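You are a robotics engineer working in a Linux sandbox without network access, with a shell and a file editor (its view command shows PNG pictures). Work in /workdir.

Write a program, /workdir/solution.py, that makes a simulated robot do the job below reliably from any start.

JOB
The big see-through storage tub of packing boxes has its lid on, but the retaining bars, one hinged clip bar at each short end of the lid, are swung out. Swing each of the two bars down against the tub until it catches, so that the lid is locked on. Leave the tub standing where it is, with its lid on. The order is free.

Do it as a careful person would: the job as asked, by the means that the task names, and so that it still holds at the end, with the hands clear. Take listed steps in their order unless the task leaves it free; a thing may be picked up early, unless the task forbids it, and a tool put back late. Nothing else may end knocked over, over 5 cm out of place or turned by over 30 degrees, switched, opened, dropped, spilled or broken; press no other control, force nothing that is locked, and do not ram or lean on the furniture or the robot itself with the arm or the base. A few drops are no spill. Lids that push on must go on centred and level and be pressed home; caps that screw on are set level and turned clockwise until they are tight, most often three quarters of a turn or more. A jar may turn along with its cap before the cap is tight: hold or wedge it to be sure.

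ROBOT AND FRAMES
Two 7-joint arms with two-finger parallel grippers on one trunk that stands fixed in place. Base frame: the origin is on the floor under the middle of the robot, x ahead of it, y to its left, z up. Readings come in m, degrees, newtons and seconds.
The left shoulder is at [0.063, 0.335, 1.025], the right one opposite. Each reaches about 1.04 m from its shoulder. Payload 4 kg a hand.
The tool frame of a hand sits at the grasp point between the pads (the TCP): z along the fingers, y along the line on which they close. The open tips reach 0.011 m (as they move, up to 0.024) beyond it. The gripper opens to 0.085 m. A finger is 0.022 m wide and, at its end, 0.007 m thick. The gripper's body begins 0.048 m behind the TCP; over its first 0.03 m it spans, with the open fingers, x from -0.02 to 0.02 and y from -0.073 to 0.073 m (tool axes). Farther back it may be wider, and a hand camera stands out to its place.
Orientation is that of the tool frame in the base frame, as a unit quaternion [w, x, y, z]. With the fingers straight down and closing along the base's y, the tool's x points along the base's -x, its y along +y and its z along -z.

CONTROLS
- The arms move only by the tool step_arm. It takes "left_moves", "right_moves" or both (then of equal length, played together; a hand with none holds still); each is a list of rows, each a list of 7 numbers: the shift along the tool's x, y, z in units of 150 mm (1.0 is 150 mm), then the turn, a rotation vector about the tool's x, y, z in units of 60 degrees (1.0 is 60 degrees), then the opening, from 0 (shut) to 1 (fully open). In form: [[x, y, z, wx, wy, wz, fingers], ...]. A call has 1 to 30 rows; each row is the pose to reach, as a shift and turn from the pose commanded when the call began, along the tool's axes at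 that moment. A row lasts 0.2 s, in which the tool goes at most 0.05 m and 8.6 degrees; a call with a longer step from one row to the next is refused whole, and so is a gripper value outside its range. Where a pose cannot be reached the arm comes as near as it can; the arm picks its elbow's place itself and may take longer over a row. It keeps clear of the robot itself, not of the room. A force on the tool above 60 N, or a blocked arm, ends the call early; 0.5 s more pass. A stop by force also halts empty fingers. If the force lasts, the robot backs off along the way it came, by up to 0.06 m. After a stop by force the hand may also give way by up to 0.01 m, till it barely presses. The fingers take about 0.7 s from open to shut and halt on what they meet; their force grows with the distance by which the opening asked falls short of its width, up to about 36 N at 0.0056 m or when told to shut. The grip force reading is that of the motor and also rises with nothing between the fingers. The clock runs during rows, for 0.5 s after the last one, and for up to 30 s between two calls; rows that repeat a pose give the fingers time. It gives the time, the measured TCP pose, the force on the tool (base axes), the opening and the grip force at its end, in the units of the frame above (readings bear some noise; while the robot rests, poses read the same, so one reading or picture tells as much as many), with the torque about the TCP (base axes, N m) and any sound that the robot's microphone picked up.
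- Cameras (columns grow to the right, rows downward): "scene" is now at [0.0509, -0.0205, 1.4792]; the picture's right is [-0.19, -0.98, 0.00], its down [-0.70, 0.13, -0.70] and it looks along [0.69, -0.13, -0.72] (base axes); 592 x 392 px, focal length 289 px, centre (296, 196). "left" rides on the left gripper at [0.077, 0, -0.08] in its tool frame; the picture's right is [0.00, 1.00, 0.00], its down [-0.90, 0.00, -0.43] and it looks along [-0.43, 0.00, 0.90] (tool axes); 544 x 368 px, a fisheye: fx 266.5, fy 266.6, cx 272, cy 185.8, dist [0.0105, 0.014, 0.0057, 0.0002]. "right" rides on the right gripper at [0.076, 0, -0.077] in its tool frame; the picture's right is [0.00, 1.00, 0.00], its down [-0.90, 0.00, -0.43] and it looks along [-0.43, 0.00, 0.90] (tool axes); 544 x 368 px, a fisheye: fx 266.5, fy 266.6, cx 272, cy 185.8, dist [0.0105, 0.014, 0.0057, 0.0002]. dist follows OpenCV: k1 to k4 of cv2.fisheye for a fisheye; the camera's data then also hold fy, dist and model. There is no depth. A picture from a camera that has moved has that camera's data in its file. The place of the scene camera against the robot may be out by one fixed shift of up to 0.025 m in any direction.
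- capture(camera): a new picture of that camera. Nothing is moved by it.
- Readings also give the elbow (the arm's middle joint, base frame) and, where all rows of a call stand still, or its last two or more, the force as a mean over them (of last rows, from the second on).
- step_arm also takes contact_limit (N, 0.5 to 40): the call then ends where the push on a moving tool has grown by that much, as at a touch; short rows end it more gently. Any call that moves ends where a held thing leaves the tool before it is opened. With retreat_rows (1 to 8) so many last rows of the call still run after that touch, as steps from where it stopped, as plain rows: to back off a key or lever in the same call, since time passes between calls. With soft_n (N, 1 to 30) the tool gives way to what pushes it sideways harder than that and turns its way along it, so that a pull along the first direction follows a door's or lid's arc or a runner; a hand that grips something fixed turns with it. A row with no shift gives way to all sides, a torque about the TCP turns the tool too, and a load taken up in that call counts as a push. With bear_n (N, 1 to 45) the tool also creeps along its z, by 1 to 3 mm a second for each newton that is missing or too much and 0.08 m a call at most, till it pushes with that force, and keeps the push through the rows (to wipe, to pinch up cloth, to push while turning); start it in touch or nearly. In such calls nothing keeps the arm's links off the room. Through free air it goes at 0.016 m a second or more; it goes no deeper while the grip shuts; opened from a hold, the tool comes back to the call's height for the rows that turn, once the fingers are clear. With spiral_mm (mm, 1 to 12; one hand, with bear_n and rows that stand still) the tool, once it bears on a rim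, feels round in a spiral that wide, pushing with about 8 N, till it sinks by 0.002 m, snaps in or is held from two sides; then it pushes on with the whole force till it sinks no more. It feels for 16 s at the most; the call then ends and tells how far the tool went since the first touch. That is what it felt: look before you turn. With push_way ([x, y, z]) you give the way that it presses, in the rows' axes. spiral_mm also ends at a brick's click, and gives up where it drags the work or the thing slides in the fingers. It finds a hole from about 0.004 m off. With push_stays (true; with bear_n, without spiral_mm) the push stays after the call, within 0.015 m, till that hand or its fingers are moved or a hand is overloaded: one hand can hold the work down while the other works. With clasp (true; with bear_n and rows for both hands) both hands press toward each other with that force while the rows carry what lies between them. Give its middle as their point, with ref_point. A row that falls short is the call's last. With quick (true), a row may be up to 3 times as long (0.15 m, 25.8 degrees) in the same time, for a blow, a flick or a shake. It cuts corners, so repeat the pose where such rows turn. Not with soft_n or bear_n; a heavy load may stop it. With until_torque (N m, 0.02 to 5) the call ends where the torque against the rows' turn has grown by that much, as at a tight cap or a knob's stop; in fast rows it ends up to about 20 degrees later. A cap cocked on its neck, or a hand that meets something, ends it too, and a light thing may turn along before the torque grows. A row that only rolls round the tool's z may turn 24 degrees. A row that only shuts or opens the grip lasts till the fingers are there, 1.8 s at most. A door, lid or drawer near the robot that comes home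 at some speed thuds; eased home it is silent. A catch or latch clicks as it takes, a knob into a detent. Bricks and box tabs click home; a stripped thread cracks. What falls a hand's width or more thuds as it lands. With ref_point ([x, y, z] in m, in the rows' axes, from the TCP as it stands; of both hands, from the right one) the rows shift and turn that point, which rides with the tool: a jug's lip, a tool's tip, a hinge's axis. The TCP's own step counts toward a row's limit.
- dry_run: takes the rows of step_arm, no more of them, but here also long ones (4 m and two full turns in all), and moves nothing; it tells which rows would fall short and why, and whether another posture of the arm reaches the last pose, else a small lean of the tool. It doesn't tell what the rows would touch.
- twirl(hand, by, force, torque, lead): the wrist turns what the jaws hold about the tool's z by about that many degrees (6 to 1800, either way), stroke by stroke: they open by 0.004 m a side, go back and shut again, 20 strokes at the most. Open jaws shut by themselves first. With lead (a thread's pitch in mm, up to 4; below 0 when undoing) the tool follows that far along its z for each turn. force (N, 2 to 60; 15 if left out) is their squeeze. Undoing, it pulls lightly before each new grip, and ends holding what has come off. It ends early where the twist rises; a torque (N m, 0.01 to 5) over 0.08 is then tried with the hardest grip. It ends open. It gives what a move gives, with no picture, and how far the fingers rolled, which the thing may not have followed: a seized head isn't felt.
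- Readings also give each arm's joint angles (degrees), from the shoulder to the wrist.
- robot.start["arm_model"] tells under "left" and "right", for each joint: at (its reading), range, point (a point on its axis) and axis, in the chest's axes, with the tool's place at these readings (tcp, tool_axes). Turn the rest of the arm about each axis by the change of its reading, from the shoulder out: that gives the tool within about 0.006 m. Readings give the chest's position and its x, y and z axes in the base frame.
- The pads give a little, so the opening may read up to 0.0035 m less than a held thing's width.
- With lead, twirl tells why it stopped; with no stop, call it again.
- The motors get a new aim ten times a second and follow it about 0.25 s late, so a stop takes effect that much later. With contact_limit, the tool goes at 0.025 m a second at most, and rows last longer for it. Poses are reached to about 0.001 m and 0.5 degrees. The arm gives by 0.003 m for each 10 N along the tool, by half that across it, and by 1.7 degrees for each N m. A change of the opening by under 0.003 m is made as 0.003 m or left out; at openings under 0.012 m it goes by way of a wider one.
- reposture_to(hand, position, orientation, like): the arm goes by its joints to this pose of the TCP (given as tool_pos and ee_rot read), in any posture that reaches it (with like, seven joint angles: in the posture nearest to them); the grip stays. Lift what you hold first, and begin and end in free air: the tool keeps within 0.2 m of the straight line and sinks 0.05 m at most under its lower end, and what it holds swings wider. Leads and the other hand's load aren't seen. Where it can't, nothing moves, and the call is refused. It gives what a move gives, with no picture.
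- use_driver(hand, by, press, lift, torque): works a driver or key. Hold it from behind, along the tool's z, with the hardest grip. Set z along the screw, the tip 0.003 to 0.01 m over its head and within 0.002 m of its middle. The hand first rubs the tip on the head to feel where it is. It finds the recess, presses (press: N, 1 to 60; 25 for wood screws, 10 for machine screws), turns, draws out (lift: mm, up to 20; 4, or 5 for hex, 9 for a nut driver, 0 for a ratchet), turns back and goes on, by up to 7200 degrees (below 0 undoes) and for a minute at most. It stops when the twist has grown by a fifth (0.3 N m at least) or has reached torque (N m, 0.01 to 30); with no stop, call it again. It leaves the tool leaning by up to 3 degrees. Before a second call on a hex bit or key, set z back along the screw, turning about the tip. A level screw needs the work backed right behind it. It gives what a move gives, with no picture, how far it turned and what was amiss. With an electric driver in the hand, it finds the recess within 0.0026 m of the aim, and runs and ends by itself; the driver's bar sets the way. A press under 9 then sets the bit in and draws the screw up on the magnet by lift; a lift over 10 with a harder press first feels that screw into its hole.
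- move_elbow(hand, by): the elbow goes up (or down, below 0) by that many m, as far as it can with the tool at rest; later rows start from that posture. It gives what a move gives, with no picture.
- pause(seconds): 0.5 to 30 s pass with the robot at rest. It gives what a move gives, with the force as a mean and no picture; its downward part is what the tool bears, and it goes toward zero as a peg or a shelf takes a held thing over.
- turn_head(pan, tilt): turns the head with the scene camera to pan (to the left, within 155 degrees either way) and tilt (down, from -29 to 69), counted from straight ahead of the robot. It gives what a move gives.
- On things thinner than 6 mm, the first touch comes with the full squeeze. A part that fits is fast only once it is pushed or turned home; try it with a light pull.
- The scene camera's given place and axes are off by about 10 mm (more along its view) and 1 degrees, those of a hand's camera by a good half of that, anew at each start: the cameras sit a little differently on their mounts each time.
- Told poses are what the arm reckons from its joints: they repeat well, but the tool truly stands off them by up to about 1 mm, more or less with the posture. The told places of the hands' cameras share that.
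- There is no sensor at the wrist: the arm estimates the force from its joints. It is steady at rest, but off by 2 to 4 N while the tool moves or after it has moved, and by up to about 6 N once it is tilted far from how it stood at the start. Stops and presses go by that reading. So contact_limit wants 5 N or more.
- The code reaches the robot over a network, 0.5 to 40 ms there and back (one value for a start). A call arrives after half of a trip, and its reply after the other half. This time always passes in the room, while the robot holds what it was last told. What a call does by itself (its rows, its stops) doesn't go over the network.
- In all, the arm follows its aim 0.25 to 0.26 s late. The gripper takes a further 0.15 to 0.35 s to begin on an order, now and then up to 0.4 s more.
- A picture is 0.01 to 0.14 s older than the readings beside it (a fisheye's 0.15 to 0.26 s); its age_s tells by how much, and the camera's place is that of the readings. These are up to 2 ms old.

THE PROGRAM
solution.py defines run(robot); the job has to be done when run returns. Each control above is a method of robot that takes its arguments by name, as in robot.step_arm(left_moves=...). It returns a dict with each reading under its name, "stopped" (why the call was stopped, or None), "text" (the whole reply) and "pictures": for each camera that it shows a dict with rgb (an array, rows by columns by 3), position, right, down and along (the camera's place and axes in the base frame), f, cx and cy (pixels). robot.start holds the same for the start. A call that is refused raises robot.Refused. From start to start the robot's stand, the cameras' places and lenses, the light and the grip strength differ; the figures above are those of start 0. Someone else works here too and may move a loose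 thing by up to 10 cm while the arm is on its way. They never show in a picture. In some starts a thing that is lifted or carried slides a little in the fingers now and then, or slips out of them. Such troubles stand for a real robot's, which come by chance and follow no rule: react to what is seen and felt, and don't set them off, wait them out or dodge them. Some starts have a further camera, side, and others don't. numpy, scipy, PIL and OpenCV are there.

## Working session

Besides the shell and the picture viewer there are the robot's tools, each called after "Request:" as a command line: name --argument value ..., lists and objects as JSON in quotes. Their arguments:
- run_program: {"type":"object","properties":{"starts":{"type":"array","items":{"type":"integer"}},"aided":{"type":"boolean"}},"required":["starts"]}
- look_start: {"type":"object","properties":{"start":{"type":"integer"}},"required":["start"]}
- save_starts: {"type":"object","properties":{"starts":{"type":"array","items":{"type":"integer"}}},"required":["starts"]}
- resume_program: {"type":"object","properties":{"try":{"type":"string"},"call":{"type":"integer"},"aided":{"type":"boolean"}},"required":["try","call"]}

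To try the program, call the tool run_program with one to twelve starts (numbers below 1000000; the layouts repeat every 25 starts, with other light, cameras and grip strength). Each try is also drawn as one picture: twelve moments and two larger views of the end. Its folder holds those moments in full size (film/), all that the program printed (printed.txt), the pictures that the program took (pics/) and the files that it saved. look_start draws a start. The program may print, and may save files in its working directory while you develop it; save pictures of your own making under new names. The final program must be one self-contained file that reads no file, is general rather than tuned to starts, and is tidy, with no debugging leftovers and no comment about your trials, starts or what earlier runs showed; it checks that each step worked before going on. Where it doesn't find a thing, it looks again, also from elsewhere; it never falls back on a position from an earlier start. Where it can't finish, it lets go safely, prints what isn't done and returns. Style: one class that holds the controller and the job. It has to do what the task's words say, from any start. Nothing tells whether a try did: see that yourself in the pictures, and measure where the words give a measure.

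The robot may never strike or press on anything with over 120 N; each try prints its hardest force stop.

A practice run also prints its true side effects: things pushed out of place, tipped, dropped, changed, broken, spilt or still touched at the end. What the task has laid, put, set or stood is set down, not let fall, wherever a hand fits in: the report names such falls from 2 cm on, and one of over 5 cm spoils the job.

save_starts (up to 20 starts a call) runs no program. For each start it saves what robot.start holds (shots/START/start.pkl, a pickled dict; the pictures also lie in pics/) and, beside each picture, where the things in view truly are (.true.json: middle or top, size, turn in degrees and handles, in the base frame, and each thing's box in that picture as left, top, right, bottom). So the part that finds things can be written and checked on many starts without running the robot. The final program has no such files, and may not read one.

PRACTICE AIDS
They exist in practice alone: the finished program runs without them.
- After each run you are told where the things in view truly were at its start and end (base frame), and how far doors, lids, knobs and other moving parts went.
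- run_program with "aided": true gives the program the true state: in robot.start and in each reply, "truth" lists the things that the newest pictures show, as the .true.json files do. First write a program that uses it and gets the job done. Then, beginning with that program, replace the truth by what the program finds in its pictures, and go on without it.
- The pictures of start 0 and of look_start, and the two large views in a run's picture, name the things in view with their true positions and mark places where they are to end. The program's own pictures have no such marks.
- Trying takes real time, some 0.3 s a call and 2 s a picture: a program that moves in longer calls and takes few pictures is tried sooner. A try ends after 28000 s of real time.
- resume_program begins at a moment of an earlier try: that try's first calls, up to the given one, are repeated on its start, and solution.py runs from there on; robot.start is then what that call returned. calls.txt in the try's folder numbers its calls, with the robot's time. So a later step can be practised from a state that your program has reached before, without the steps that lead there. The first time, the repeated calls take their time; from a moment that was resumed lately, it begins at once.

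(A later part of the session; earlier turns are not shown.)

Request:
run_program --starts '[101,227,353,479,1005,2031,3057,4083,50109,60135,700161,800187]'

```text
start 101: the program ran to its end; ended at 111 s after 73 calls; force stops 0; side effects: none; picture: runs/013_start101/film.png
truly, at the start (base frame, m): storage tub's left clip middle [0.58, -0.24, 1.158], turned to 39.8 degrees (shut 0.0, open 40.0); storage tub's right clip middle [0.58, 0.24, 1.158], turned to 39.8 degrees (shut 0.0, open 40.0); dropped paper liner middle [0.564, 0.042, 1.167], its own corners [[0.594, 0.014, 1.167], [0.593, 0.072, 1.167], [0.535, 0.07, 1.167], [0.535, 0.011, 1.167]], 100% lying open; storage tub lid middle [0.58, 0.0, 1.153], turned 90.0 degrees; gift bag box middle [0.517, 0.038, 1.005], turned 90.0 degrees; storage tub middle [0.58, 0.0, 1.032], turned 90.0 degrees; sticker box middle [0.636, 0.112, 1.007], turned 90.0 degrees; cake case box middle [0.608, -0.024, 1.015], turned 90.0 degrees; ribbon box middle [0.54, -0.136, 1.01], turned 90.0 degrees
truly, at the end (base frame, m): storage tub's left clip middle [0.58, -0.227, 1.143], turned to 0.1 degrees (shut 0.0, open 40.0); storage tub's right clip middle [0.58, 0.227, 1.143], turned to 0.0 degrees (shut 0.0, open 40.0); dropped paper liner middle [0.564, 0.042, 1.167], its own corners [[0.594, 0.014, 1.167], [0.593, 0.072, 1.167], [0.535, 0.07, 1.167], [0.535, 0.011, 1.167]], 100% lying open; ribbon box middle [0.54, -0.136, 1.01], turned 90.0 degrees; storage tub lid middle [0.58, 0.0, 1.153], turned 90.0 degrees
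truly, parts that move: storage tub's left clip turns from 0 (shut) to 40 (open) degrees: 39.8 at the start, 0.1 to 39.9 on the way, 0.1 at the end; storage tub's right clip turns from 0 (shut) to 40 (open) degrees: 39.8 at the start, 0 to 39.8 on the way, 0 at the end; kettle lid turns from 0 (shut) to 82 (open) degrees: -0 at the start, -0 to -0 on the way, -0 at the end; kettle switch turns from 0 (shut) to 14 (open) degrees: 0 at the start, 0 to 0 on the way, 0 at the end; tap spout turns from 0 (shut) to 60 (open) degrees: 0 at the start, 0 to 0 on the way, 0 at the end
The bar on the robot's left is locked.
The bar on the robot's right is locked.

start 227: the program ran to its end; ended at 116 s after 73 calls; force stops 0; side effects: none; picture: runs/013_start227/film.png
truly, at the start (base frame, m): storage tub's left clip middle [0.53, -0.24, 1.158], turned to 39.8 degrees (shut 0.0, open 40.0); storage tub's right clip middle [0.53, 0.24, 1.158], turned to 39.8 degrees (shut 0.0, open 40.0); dropped paper liner middle [0.514, 0.042, 1.167], its own corners [[0.544, 0.014, 1.167], [0.543, 0.072, 1.167], [0.485, 0.07, 1.167], [0.485, 0.011, 1.167]], 100% lying open; storage tub lid middle [0.53, 0.0, 1.153], turned 90.0 degrees; gift bag box middle [0.467, 0.038, 1.005], turned 90.0 degrees; storage tub middle [0.53, 0.0, 1.032], turned 90.0 degrees; sticker box middle [0.586, 0.112, 1.007], turned 90.0 degrees; cake case box middle [0.558, -0.024, 1.015], turned 90.0 degrees; ribbon box middle [0.49, -0.136, 1.01], turned 90.0 degrees; twist tie box middle [0.62, -0.067, 1.0], turned 90.0 degrees
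truly, at the end (base frame, m): storage tub's left clip middle [0.53, -0.227, 1.143], turned to 0.1 degrees (shut 0.0, open 40.0); storage tub's right clip middle [0.53, 0.227, 1.143], turned to 0.0 degrees (shut 0.0, open 40.0); dropped paper liner middle [0.514, 0.042, 1.167], its own corners [[0.544, 0.014, 1.167], [0.543, 0.072, 1.167], [0.484, 0.07, 1.167], [0.485, 0.011, 1.167]], 100% lying open; ribbon box middle [0.49, -0.136, 1.01], turned 90.0 degrees; kettle lid middle [0.761, 0.345, 1.125], turned to -0.0 degrees (shut 0.0, open 82.0); storage tub lid middle [0.53, 0.0, 1.153], turned 90.0 degrees; sticker box middle [0.586, 0.112, 1.007], turned 90.0 degrees
truly, parts that move: storage tub's left clip turns from 0 (shut) to 40 (open) degrees: 39.8 at the start, 0.1 to 39.9 on the way, 0.1 at the end; storage tub's right clip turns from 0 (shut) to 40 (open) degrees: 39.8 at the start, 0 to 39.8 on the way, 0 at the end; kettle lid turns from 0 (shut) to 82 (open) degrees: -0 at the start, -0 to -0 on the way, -0 at the end; kettle switch turns from 0 (shut) to 14 (open) degrees: 0 at the start, 0 to 0 on the way, 0 at the end; tap spout turns from 0 (shut) to 60 (open) degrees: 0 at the start, 0 to 0 on the way, 0 at the end
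The bar on the robot's left is locked.
The bar on the robot's right is locked.

start 353: the program ran to its end; ended at 114 s after 73 calls; force stops 0; side effects: none; picture: runs/013_start353/film.png
truly, at the start (base frame, m): storage tub's left clip middle [0.53, -0.29, 1.158], turned to 39.8 degrees (shut 0.0, open 40.0); storage tub's right clip middle [0.53, 0.19, 1.158], turned to 39.8 degrees (shut 0.0, open 40.0); dropped paper liner middle [0.514, -0.008, 1.167], its own corners [[0.544, -0.036, 1.167], [0.543, 0.022, 1.167], [0.485, 0.02, 1.167], [0.485, -0.039, 1.167]], 100% lying open; storage tub lid middle [0.53, -0.05, 1.153], turned 90.0 degrees; gift bag box middle [0.467, -0.012, 1.005], turned 90.0 degrees; storage tub middle [0.53, -0.05, 1.032], turned 90.0 degrees; sticker box middle [0.586, 0.062, 1.007], turned 90.0 degrees; cake case box middle [0.558, -0.074, 1.015], turned 90.0 degrees; ribbon box middle [0.49, -0.186, 1.01], turned 90.0 degrees; twist tie box middle [0.62, -0.117, 1.0], turned 90.0 degrees
truly, at the end (base frame, m): storage tub's left clip middle [0.53, -0.277, 1.143], turned to 0.1 degrees (shut 0.0, open 40.0); storage tub's right clip middle [0.53, 0.177, 1.143], turned to 0.0 degrees (shut 0.0, open 40.0); ribbon box middle [0.49, -0.186, 1.01], turned 90.0 degrees; storage tub lid middle [0.53, -0.05, 1.153], turned 90.0 degrees; dropped paper liner middle [0.514, -0.008, 1.167], its own corners [[0.544, -0.036, 1.167], [0.543, 0.023, 1.167], [0.484, 0.02, 1.167], [0.485, -0.039, 1.167]], 100% lying open; kettle lid middle [0.761, 0.295, 1.125], turned to -0.0 degrees (shut 0.0, open 82.0)
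truly, parts that move: storage tub's left clip turns from 0 (shut) to 40 (open) degrees: 39.8 at the start, 0.1 to 39.9 on the way, 0.1 at the end; storage tub's right clip turns from 0 (shut) to 40 (open) degrees: 39.8 at the start, 0 to 39.8 on the way, 0 at the end; kettle lid turns from 0 (shut) to 82 (open) degrees: -0 at the start, -0 to -0 on the way, -0 at the end; kettle switch turns from 0 (shut) to 14 (open) degrees: 0 at the start, 0 to 0 on the way, 0 at the end; tap spout turns from 0 (shut) to 60 (open) degrees: 0 at the start, 0 to 0 on the way, 0 at the end
The bar on the robot's left is locked.
The bar on the robot's right is locked.

start 479: the program ran to its end; ended at 118 s after 73 calls; force stops 0; side effects: none; picture: runs/013_start479/film.png
truly, at the start (base frame, m): storage tub's left clip middle [0.58, -0.24, 1.158], turned to 39.8 degrees (shut 0.0, open 40.0); storage tub's right clip middle [0.58, 0.241, 1.158], turned to 39.8 degrees (shut 0.0, open 40.0); dropped paper liner middle [0.564, 0.042, 1.167], its own corners [[0.594, 0.015, 1.167], [0.593, 0.073, 1.167], [0.534, 0.07, 1.167], [0.535, 0.011, 1.167]], 100% lying open; storage tub lid middle [0.58, 0.0, 1.153], turned 90.0 degrees; gift bag box middle [0.517, 0.038, 1.005], turned 90.0 degrees; storage tub middle [0.58, 0.0, 1.032], turned 90.0 degrees; sticker box middle [0.636, 0.112, 1.007], turned 90.0 degrees; cake case box middle [0.608, -0.024, 1.015], turned 90.0 degrees; ribbon box middle [0.54, -0.136, 1.01], turned 90.0 degrees
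truly, at the end (base frame, m): storage tub's left clip middle [0.58, -0.227, 1.143], turned to 0.1 degrees (shut 0.0, open 40.0); storage tub's right clip middle [0.58, 0.227, 1.143], turned to 0.0 degrees (shut 0.0, open 40.0); dropped paper liner middle [0.564, 0.042, 1.167], its own corners [[0.594, 0.015, 1.167], [0.593, 0.073, 1.167], [0.534, 0.07, 1.167], [0.535, 0.011, 1.167]], 100% lying open; ribbon box middle [0.54, -0.136, 1.01], turned 90.0 degrees; storage tub lid middle [0.58, 0.0, 1.153], turned 90.0 degrees
truly, parts that move: storage tub's left clip turns from 0 (shut) to 40 (open) degrees: 39.8 at the start, 0.1 to 39.9 on the way, 0.1 at the end; storage tub's right clip turns from 0 (shut) to 40 (open) degrees: 39.8 at the start, 0 to 39.8 on the way, 0 at the end; kettle lid turns from 0 (shut) to 82 (open) degrees: -0 at the start, -0 to -0 on the way, -0 at the end; kettle switch turns from 0 (shut) to 14 (open) degrees: 0 at the start, 0 to 0 on the way, 0 at the end; tap spout turns from 0 (shut) to 60 (open) degrees: 0 at the start, 0 to 0 on the way, 0 at the end
The bar on the robot's left is locked.
The bar on the robot's right is locked.

start 1005: the program ran to its end; ended at 112 s after 73 calls; force stops 0; side effects: none; picture: runs/013_start1005/film.png
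truly, at the start (base frame, m): storage tub's left clip middle [0.53, -0.24, 1.158], turned to 39.8 degrees (shut 0.0, open 40.0); storage tub's right clip middle [0.53, 0.24, 1.158], turned to 39.8 degrees (shut 0.0, open 40.0); dropped paper liner middle [0.514, 0.042, 1.167], its own corners [[0.544, 0.014, 1.167], [0.543, 0.072, 1.167], [0.485, 0.07, 1.167], [0.485, 0.011, 1.167]], 100% lying open; storage tub lid middle [0.53, 0.0, 1.153], turned 90.0 degrees; gift bag box middle [0.467, 0.038, 1.005], turned 90.0 degrees; storage tub middle [0.53, 0.0, 1.032], turned 90.0 degrees; sticker box middle [0.586, 0.112, 1.007], turned 90.0 degrees; cake case box middle [0.558, -0.024, 1.015], turned 90.0 degrees; ribbon box middle [0.49, -0.136, 1.01], turned 90.0 degrees; twist tie box middle [0.62, -0.067, 1.0], turned 90.0 degrees
truly, at the end (base frame, m): storage tub's left clip middle [0.53, -0.227, 1.143], turned to 0.1 degrees (shut 0.0, open 40.0); storage tub's right clip middle [0.53, 0.227, 1.143], turned to 0.0 degrees (shut 0.0, open 40.0); dropped paper liner middle [0.514, 0.042, 1.167], its own corners [[0.544, 0.014, 1.167], [0.543, 0.072, 1.167], [0.485, 0.07, 1.167], [0.485, 0.011, 1.167]], 100% lying open; ribbon box middle [0.49, -0.136, 1.01], turned 90.0 degrees; kettle lid middle [0.761, 0.345, 1.125], turned to -0.0 degrees (shut 0.0, open 82.0); storage tub lid middle [0.53, 0.0, 1.153], turned 90.0 degrees; sticker box middle [0.586, 0.112, 1.007], turned 90.0 degrees
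truly, parts that move: storage tub's left clip turns from 0 (shut) to 40 (open) degrees: 39.8 at the start, 0.1 to 39.9 on the way, 0.1 at the end; storage tub's right clip turns from 0 (shut) to 40 (open) degrees: 39.8 at the start, 0 to 39.8 on the way, 0 at the end; kettle lid turns from 0 (shut) to 82 (open) degrees: -0 at the start, -0 to -0 on the way, -0 at the end; kettle switch turns from 0 (shut) to 14 (open) degrees: 0 at the start, 0 to 0 on the way, 0 at the end; tap spout turns from 0 (shut) to 60 (open) degrees: 0 at the start, 0 to 0 on the way, 0 at the end
The bar on the robot's left is locked.
The bar on the robot's right is locked.

start 2031: the program ran to its end; ended at 115 s after 73 calls; force stops 0; side effects: none; picture: runs/013_start2031/film.png
truly, at the start (base frame, m): storage tub's left clip middle [0.53, -0.29, 1.158], turned to 39.8 degrees (shut 0.0, open 40.0); storage tub's right clip middle [0.53, 0.19, 1.158], turned to 39.8 degrees (shut 0.0, open 40.0); dropped paper liner middle [0.514, -0.008, 1.167], its own corners [[0.544, -0.036, 1.167], [0.543, 0.022, 1.167], [0.485, 0.02, 1.167], [0.485, -0.039, 1.167]], 100% lying open; storage tub lid middle [0.53, -0.05, 1.153], turned 90.0 degrees; gift bag box middle [0.467, -0.012, 1.005], turned 90.0 degrees; storage tub middle [0.53, -0.05, 1.032], turned 90.0 degrees; sticker box middle [0.586, 0.062, 1.007], turned 90.0 degrees; cake case box middle [0.558, -0.074, 1.015], turned 90.0 degrees; ribbon box middle [0.49, -0.186, 1.01], turned 90.0 degrees
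truly, at the end (base frame, m): storage tub's left clip middle [0.53, -0.277, 1.143], turned to 0.1 degrees (shut 0.0, open 40.0); storage tub's right clip middle [0.53, 0.177, 1.143], turned to 0.0 degrees (shut 0.0, open 40.0); ribbon box middle [0.49, -0.186, 1.01], turned 90.0 degrees; storage tub lid middle [0.53, -0.05, 1.153], turned 90.0 degrees; dropped paper liner middle [0.514, -0.008, 1.167], its own corners [[0.544, -0.036, 1.167], [0.543, 0.022, 1.167], [0.485, 0.02, 1.167], [0.485, -0.039, 1.167]], 100% lying open; kettle lid middle [0.761, 0.295, 1.125], turned to -0.0 degrees (shut 0.0, open 82.0)
truly, parts that move: storage tub's left clip turns from 0 (shut) to 40 (open) degrees: 39.8 at the start, 0.1 to 39.9 on the way, 0.1 at the end; storage tub's right clip turns from 0 (shut) to 40 (open) degrees: 39.8 at the start, 0 to 39.8 on the way, 0 at the end; kettle lid turns from 0 (shut) to 82 (open) degrees: -0 at the start, -0 to -0 on the way, -0 at the end; kettle switch turns from 0 (shut) to 14 (open) degrees: 0 at the start, 0 to 0 on the way, 0 at the end; tap spout turns from 0 (shut) to 60 (open) degrees: 0 at the start, 0 to 0 on the way, 0 at the end
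The bar on the robot's left is locked.
The bar on the robot's right is locked.

start 3057: the program ran to its end; ended at 117 s after 74 calls; force stops 0; side effects: none; picture: runs/013_start3057/film.png
truly, at the start (base frame, m): storage tub's left clip middle [0.58, -0.24, 1.158], turned to 39.8 degrees (shut 0.0, open 40.0); storage tub's right clip middle [0.58, 0.24, 1.158], turned to 39.8 degrees (shut 0.0, open 40.0); dropped paper liner middle [0.564, 0.042, 1.167], its own corners [[0.594, 0.014, 1.167], [0.593, 0.072, 1.167], [0.535, 0.07, 1.167], [0.535, 0.011, 1.167]], 100% lying open; storage tub lid middle [0.58, 0.0, 1.153], turned 90.0 degrees; gift bag box middle [0.517, 0.038, 1.005], turned 90.0 degrees; storage tub middle [0.58, 0.0, 1.032], turned 90.0 degrees; sticker box middle [0.636, 0.112, 1.007], turned 90.0 degrees; cake case box middle [0.608, -0.024, 1.015], turned 90.0 degrees; ribbon box middle [0.54, -0.136, 1.01], turned 90.0 degrees; twist tie box middle [0.67, -0.067, 1.0], turned 90.0 degrees
truly, at the end (base frame, m): storage tub's left clip middle [0.58, -0.227, 1.143], turned to 0.1 degrees (shut 0.0, open 40.0); storage tub's right clip middle [0.58, 0.227, 1.143], turned to 0.0 degrees (shut 0.0, open 40.0); dropped paper liner middle [0.564, 0.042, 1.167], its own corners [[0.594, 0.014, 1.167], [0.593, 0.072, 1.167], [0.535, 0.07, 1.167], [0.535, 0.011, 1.167]], 100% lying open; ribbon box middle [0.54, -0.136, 1.01], turned 90.0 degrees; storage tub lid middle [0.58, 0.0, 1.153], turned 90.0 degrees
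truly, parts that move: storage tub's left clip turns from 0 (shut) to 40 (open) degrees: 39.8 at the start, 0.1 to 39.9 on the way, 0.1 at the end; storage tub's right clip turns from 0 (shut) to 40 (open) degrees: 39.8 at the start, 0 to 39.8 on the way, 0 at the end; kettle lid turns from 0 (shut) to 82 (open) degrees: -0 at the start, -0 to -0 on the way, -0 at the end; kettle switch turns from 0 (shut) to 14 (open) degrees: 0 at the start, 0 to 0 on the way, 0 at the end; tap spout turns from 0 (shut) to 60 (open) degrees: 0 at the start, 0 to 0 on the way, 0 at the end
The bar on the robot's left is locked.
The bar on the robot's right is locked.

start 4083: the program ran to its end; ended at 111 s after 73 calls; force stops 0; side effects: none; picture: runs/013_start4083/film.png
truly, at the start (base frame, m): storage tub's left clip middle [0.53, -0.24, 1.158], turned to 39.8 degrees (shut 0.0, open 40.0); storage tub's right clip middle [0.53, 0.24, 1.158], turned to 39.8 degrees (shut 0.0, open 40.0); dropped paper liner middle [0.514, 0.042, 1.167], its own corners [[0.544, 0.014, 1.167], [0.543, 0.072, 1.167], [0.485, 0.07, 1.167], [0.485, 0.011, 1.167]], 100% lying open; storage tub lid middle [0.53, 0.0, 1.153], turned 90.0 degrees; gift bag box middle [0.467, 0.038, 1.005], turned 90.0 degrees; storage tub middle [0.53, 0.0, 1.032], turned 90.0 degrees; sticker box middle [0.586, 0.112, 1.007], turned 90.0 degrees; cake case box middle [0.558, -0.024, 1.015], turned 90.0 degrees; ribbon box middle [0.49, -0.136, 1.01], turned 90.0 degrees
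truly, at the end (base frame, m): storage tub's left clip middle [0.53, -0.227, 1.143], turned to 0.1 degrees (shut 0.0, open 40.0); storage tub's right clip middle [0.53, 0.227, 1.143], turned to 0.0 degrees (shut 0.0, open 40.0); dropped paper liner middle [0.514, 0.042, 1.167], its own corners [[0.544, 0.014, 1.167], [0.543, 0.072, 1.167], [0.485, 0.07, 1.167], [0.485, 0.011, 1.167]], 100% lying open; ribbon box middle [0.49, -0.137, 1.01], turned 90.0 degrees; kettle lid middle [0.761, 0.345, 1.125], turned to -0.0 degrees (shut 0.0, open 82.0); storage tub lid middle [0.53, 0.0, 1.153], turned 90.0 degrees; sticker box middle [0.586, 0.112, 1.007], turned 90.0 degrees
truly, parts that move: storage tub's left clip turns from 0 (shut) to 40 (open) degrees: 39.8 at the start, 0.1 to 39.9 on the way, 0.1 at the end; storage tub's right clip turns from 0 (shut) to 40 (open) degrees: 39.8 at the start, 0 to 39.8 on the way, 0 at the end; kettle lid turns from 0 (shut) to 82 (open) degrees: -0 at the start, -0 to -0 on the way, -0 at the end; kettle switch turns from 0 (shut) to 14 (open) degrees: 0 at the start, 0 to 0 on the way, 0 at the end; tap spout turns from 0 (shut) to 60 (open) degrees: 0 at the start, 0 to 0 on the way, 0 at the end
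The bar on the robot's left is locked.
The bar on the robot's right is locked.

start 50109: the program ran to its end; ended at 113 s after 71 calls; force stops 0; side effects: none; picture: runs/013_start50109/film.png
truly, at the start (base frame, m): storage tub's left clip middle [0.53, -0.29, 1.158], turned to 39.8 degrees (shut 0.0, open 40.0); storage tub's right clip middle [0.53, 0.19, 1.158], turned to 39.8 degrees (shut 0.0, open 40.0); dropped paper liner middle [0.514, -0.008, 1.167], its own corners [[0.544, -0.036, 1.167], [0.543, 0.022, 1.167], [0.485, 0.02, 1.167], [0.485, -0.039, 1.167]], 100% lying open; storage tub lid middle [0.53, -0.05, 1.153], turned 90.0 degrees; gift bag box middle [0.467, -0.012, 1.005], turned 90.0 degrees; storage tub middle [0.53, -0.05, 1.032], turned 90.0 degrees; sticker box middle [0.586, 0.062, 1.007], turned 90.0 degrees; cake case box middle [0.558, -0.074, 1.015], turned 90.0 degrees; ribbon box middle [0.49, -0.186, 1.01], turned 90.0 degrees; twist tie box middle [0.62, -0.117, 1.0], turned 90.0 degrees
truly, at the end (base frame, m): storage tub's left clip middle [0.53, -0.277, 1.143], turned to 0.1 degrees (shut 0.0, open 40.0); storage tub's right clip middle [0.53, 0.177, 1.143], turned to 0.0 degrees (shut 0.0, open 40.0); ribbon box middle [0.49, -0.186, 1.01], turned 90.0 degrees; storage tub lid middle [0.53, -0.05, 1.153], turned 90.0 degrees; dropped paper liner middle [0.514, -0.008, 1.167], its own corners [[0.544, -0.036, 1.167], [0.543, 0.022, 1.167], [0.485, 0.02, 1.167], [0.485, -0.039, 1.167]], 100% lying open; kettle lid middle [0.761, 0.295, 1.125], turned to -0.0 degrees (shut 0.0, open 82.0)
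truly, parts that move: storage tub's left clip turns from 0 (shut) to 40 (open) degrees: 39.8 at the start, 0.1 to 39.9 on the way, 0.1 at the end; storage tub's right clip turns from 0 (shut) to 40 (open) degrees: 39.8 at the start, 0 to 39.8 on the way, 0 at the end; kettle lid turns from 0 (shut) to 82 (open) degrees: -0 at the start, -0 to -0 on the way, -0 at the end; kettle switch turns from 0 (shut) to 14 (open) degrees: 0 at the start, 0 to 0 on the way, 0 at the end; tap spout turns from 0 (shut) to 60 (open) degrees: 0 at the start, 0 to 0 on the way, 0 at the end
The bar on the robot's left is locked.
The bar on the robot's right is locked.

start 60135: the program ran to its end; ended at 116 s after 74 calls; force stops 0; side effects: none; picture: runs/013_start60135/film.png
truly, at the start (base frame, m): storage tub's left clip middle [0.58, -0.24, 1.158], turned to 39.8 degrees (shut 0.0, open 40.0); storage tub's right clip middle [0.58, 0.241, 1.158], turned to 39.8 degrees (shut 0.0, open 40.0); dropped paper liner middle [0.564, 0.042, 1.167], its own corners [[0.594, 0.015, 1.167], [0.593, 0.073, 1.167], [0.534, 0.07, 1.167], [0.535, 0.011, 1.167]], 100% lying open; storage tub lid middle [0.58, 0.0, 1.153], turned 90.0 degrees; gift bag box middle [0.517, 0.038, 1.005], turned 90.0 degrees; storage tub middle [0.58, 0.0, 1.032], turned 90.0 degrees; sticker box middle [0.636, 0.112, 1.007], turned 90.0 degrees; cake case box middle [0.608, -0.024, 1.015], turned 90.0 degrees; ribbon box middle [0.54, -0.136, 1.01], turned 90.0 degrees
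truly, at the end (base frame, m): storage tub's left clip middle [0.58, -0.227, 1.143], turned to 0.1 degrees (shut 0.0, open 40.0); storage tub's right clip middle [0.58, 0.227, 1.143], turned to 0.0 degrees (shut 0.0, open 40.0); dropped paper liner middle [0.564, 0.042, 1.167], its own corners [[0.594, 0.015, 1.167], [0.593, 0.073, 1.167], [0.534, 0.07, 1.167], [0.535, 0.011, 1.167]], 100% lying open; ribbon box middle [0.54, -0.136, 1.01], turned 90.0 degrees; storage tub lid middle [0.58, 0.0, 1.153], turned 90.0 degrees
truly, parts that move: storage tub's left clip turns from 0 (shut) to 40 (open) degrees: 39.8 at the start, 0.1 to 39.9 on the way, 0.1 at the end; storage tub's right clip turns from 0 (shut) to 40 (open) degrees: 39.8 at the start, 0 to 39.8 on the way, 0 at the end; kettle lid turns from 0 (shut) to 82 (open) degrees: -0 at the start, -0 to -0 on the way, -0 at the end; kettle switch turns from 0 (shut) to 14 (open) degrees: 0 at the start, 0 to 0 on the way, 0 at the end; tap spout turns from 0 (shut) to 60 (open) degrees: 0 at the start, 0 to 0 on the way, 0 at the end
The bar on the robot's left is locked.
The bar on the robot's right is locked.

start 700161: the program ran to its end; ended at 112 s after 73 calls; force stops 0; side effects: none; picture: runs/013_start700161/film.png
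truly, at the start (base frame, m): storage tub's left clip middle [0.53, -0.24, 1.158], turned to 39.8 degrees (shut 0.0, open 40.0); storage tub's right clip middle [0.53, 0.24, 1.158], turned to 39.8 degrees (shut 0.0, open 40.0); dropped paper liner middle [0.514, 0.042, 1.167], its own corners [[0.544, 0.014, 1.167], [0.543, 0.072, 1.167], [0.485, 0.07, 1.167], [0.485, 0.011, 1.167]], 100% lying open; storage tub lid middle [0.53, 0.0, 1.153], turned 90.0 degrees; gift bag box middle [0.467, 0.038, 1.005], turned 90.0 degrees; storage tub middle [0.53, 0.0, 1.032], turned 90.0 degrees; sticker box middle [0.586, 0.112, 1.007], turned 90.0 degrees; cake case box middle [0.558, -0.024, 1.015], turned 90.0 degrees; ribbon box middle [0.49, -0.136, 1.01], turned 90.0 degrees
truly, at the end (base frame, m): storage tub's left clip middle [0.53, -0.227, 1.143], turned to 0.1 degrees (shut 0.0, open 40.0); storage tub's right clip middle [0.53, 0.227, 1.143], turned to 0.0 degrees (shut 0.0, open 40.0); dropped paper liner middle [0.514, 0.042, 1.167], its own corners [[0.544, 0.014, 1.167], [0.543, 0.072, 1.167], [0.485, 0.07, 1.167], [0.485, 0.011, 1.167]], 100% lying open; ribbon box middle [0.49, -0.136, 1.01], turned 90.0 degrees; kettle lid middle [0.761, 0.345, 1.125], turned to -0.0 degrees (shut 0.0, open 82.0); storage tub lid middle [0.53, 0.0, 1.153], turned 90.0 degrees; sticker box middle [0.586, 0.112, 1.007], turned 90.0 degrees
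truly, parts that move: storage tub's left clip turns from 0 (shut) to 40 (open) degrees: 39.8 at the start, 0.1 to 39.9 on the way, 0.1 at the end; storage tub's right clip turns from 0 (shut) to 40 (open) degrees: 39.8 at the start, 0 to 39.8 on the way, 0 at the end; kettle lid turns from 0 (shut) to 82 (open) degrees: -0 at the start, -0 to -0 on the way, -0 at the end; kettle switch turns from 0 (shut) to 14 (open) degrees: 0 at the start, 0 to 0 on the way, 0 at the end; tap spout turns from 0 (shut) to 60 (open) degrees: 0 at the start, 0 to 0 on the way, 0 at the end
The bar on the robot's left is locked.
The bar on the robot's right is locked.

start 800187: the program ran to its end; ended at 114 s after 73 calls; force stops 0; side effects: none; picture: runs/013_start800187/film.png
truly, at the start (base frame, m): storage tub's left clip middle [0.53, -0.29, 1.158], turned to 39.8 degrees (shut 0.0, open 40.0); storage tub's right clip middle [0.53, 0.191, 1.158], turned to 39.8 degrees (shut 0.0, open 40.0); dropped paper liner middle [0.514, -0.008, 1.167], its own corners [[0.544, -0.036, 1.167], [0.543, 0.023, 1.167], [0.484, 0.02, 1.167], [0.485, -0.039, 1.167]], 100% lying open; storage tub lid middle [0.53, -0.05, 1.153], turned 90.0 degrees; gift bag box middle [0.467, -0.012, 1.005], turned 90.0 degrees; storage tub middle [0.53, -0.05, 1.032], turned 90.0 degrees; sticker box middle [0.586, 0.062, 1.007], turned 90.0 degrees; cake case box middle [0.558, -0.074, 1.015], turned 90.0 degrees; ribbon box middle [0.49, -0.186, 1.01], turned 90.0 degrees; twist tie box middle [0.62, -0.117, 1.0], turned 90.0 degrees
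truly, at the end (base frame, m): storage tub's left clip middle [0.53, -0.277, 1.143], turned to 0.1 degrees (shut 0.0, open 40.0); storage tub's right clip middle [0.53, 0.177, 1.143], turned to 0.0 degrees (shut 0.0, open 40.0); ribbon box middle [0.49, -0.186, 1.01], turned 90.0 degrees; storage tub lid middle [0.53, -0.05, 1.153], turned 90.0 degrees; dropped paper liner middle [0.514, -0.008, 1.167], its own corners [[0.544, -0.036, 1.167], [0.543, 0.023, 1.167], [0.484, 0.02, 1.167], [0.485, -0.039, 1.167]], 100% lying open; kettle lid middle [0.76, 0.295, 1.125], turned to -0.0 degrees (shut 0.0, open 82.0)
truly, parts that move: storage tub's left clip turns from 0 (shut) to 40 (open) degrees: 39.8 at the start, 0.1 to 39.9 on the way, 0.1 at the end; storage tub's right clip turns from 0 (shut) to 40 (open) degrees: 39.8 at the start, 0 to 39.8 on the way, 0 at the end; kettle lid turns from 0 (shut) to 82 (open) degrees: -0 at the start, -0 to -0 on the way, -0 at the end; kettle switch turns from 0 (shut) to 14 (open) degrees: 0 at the start, 0 to 0 on the way, 0 at the end; tap spout turns from 0 (shut) to 60 (open) degrees: 0 at the start, 0 to 0 on the way, 0 at the end
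The bar on the robot's left is locked.
The bar on the robot's right is locked.
```

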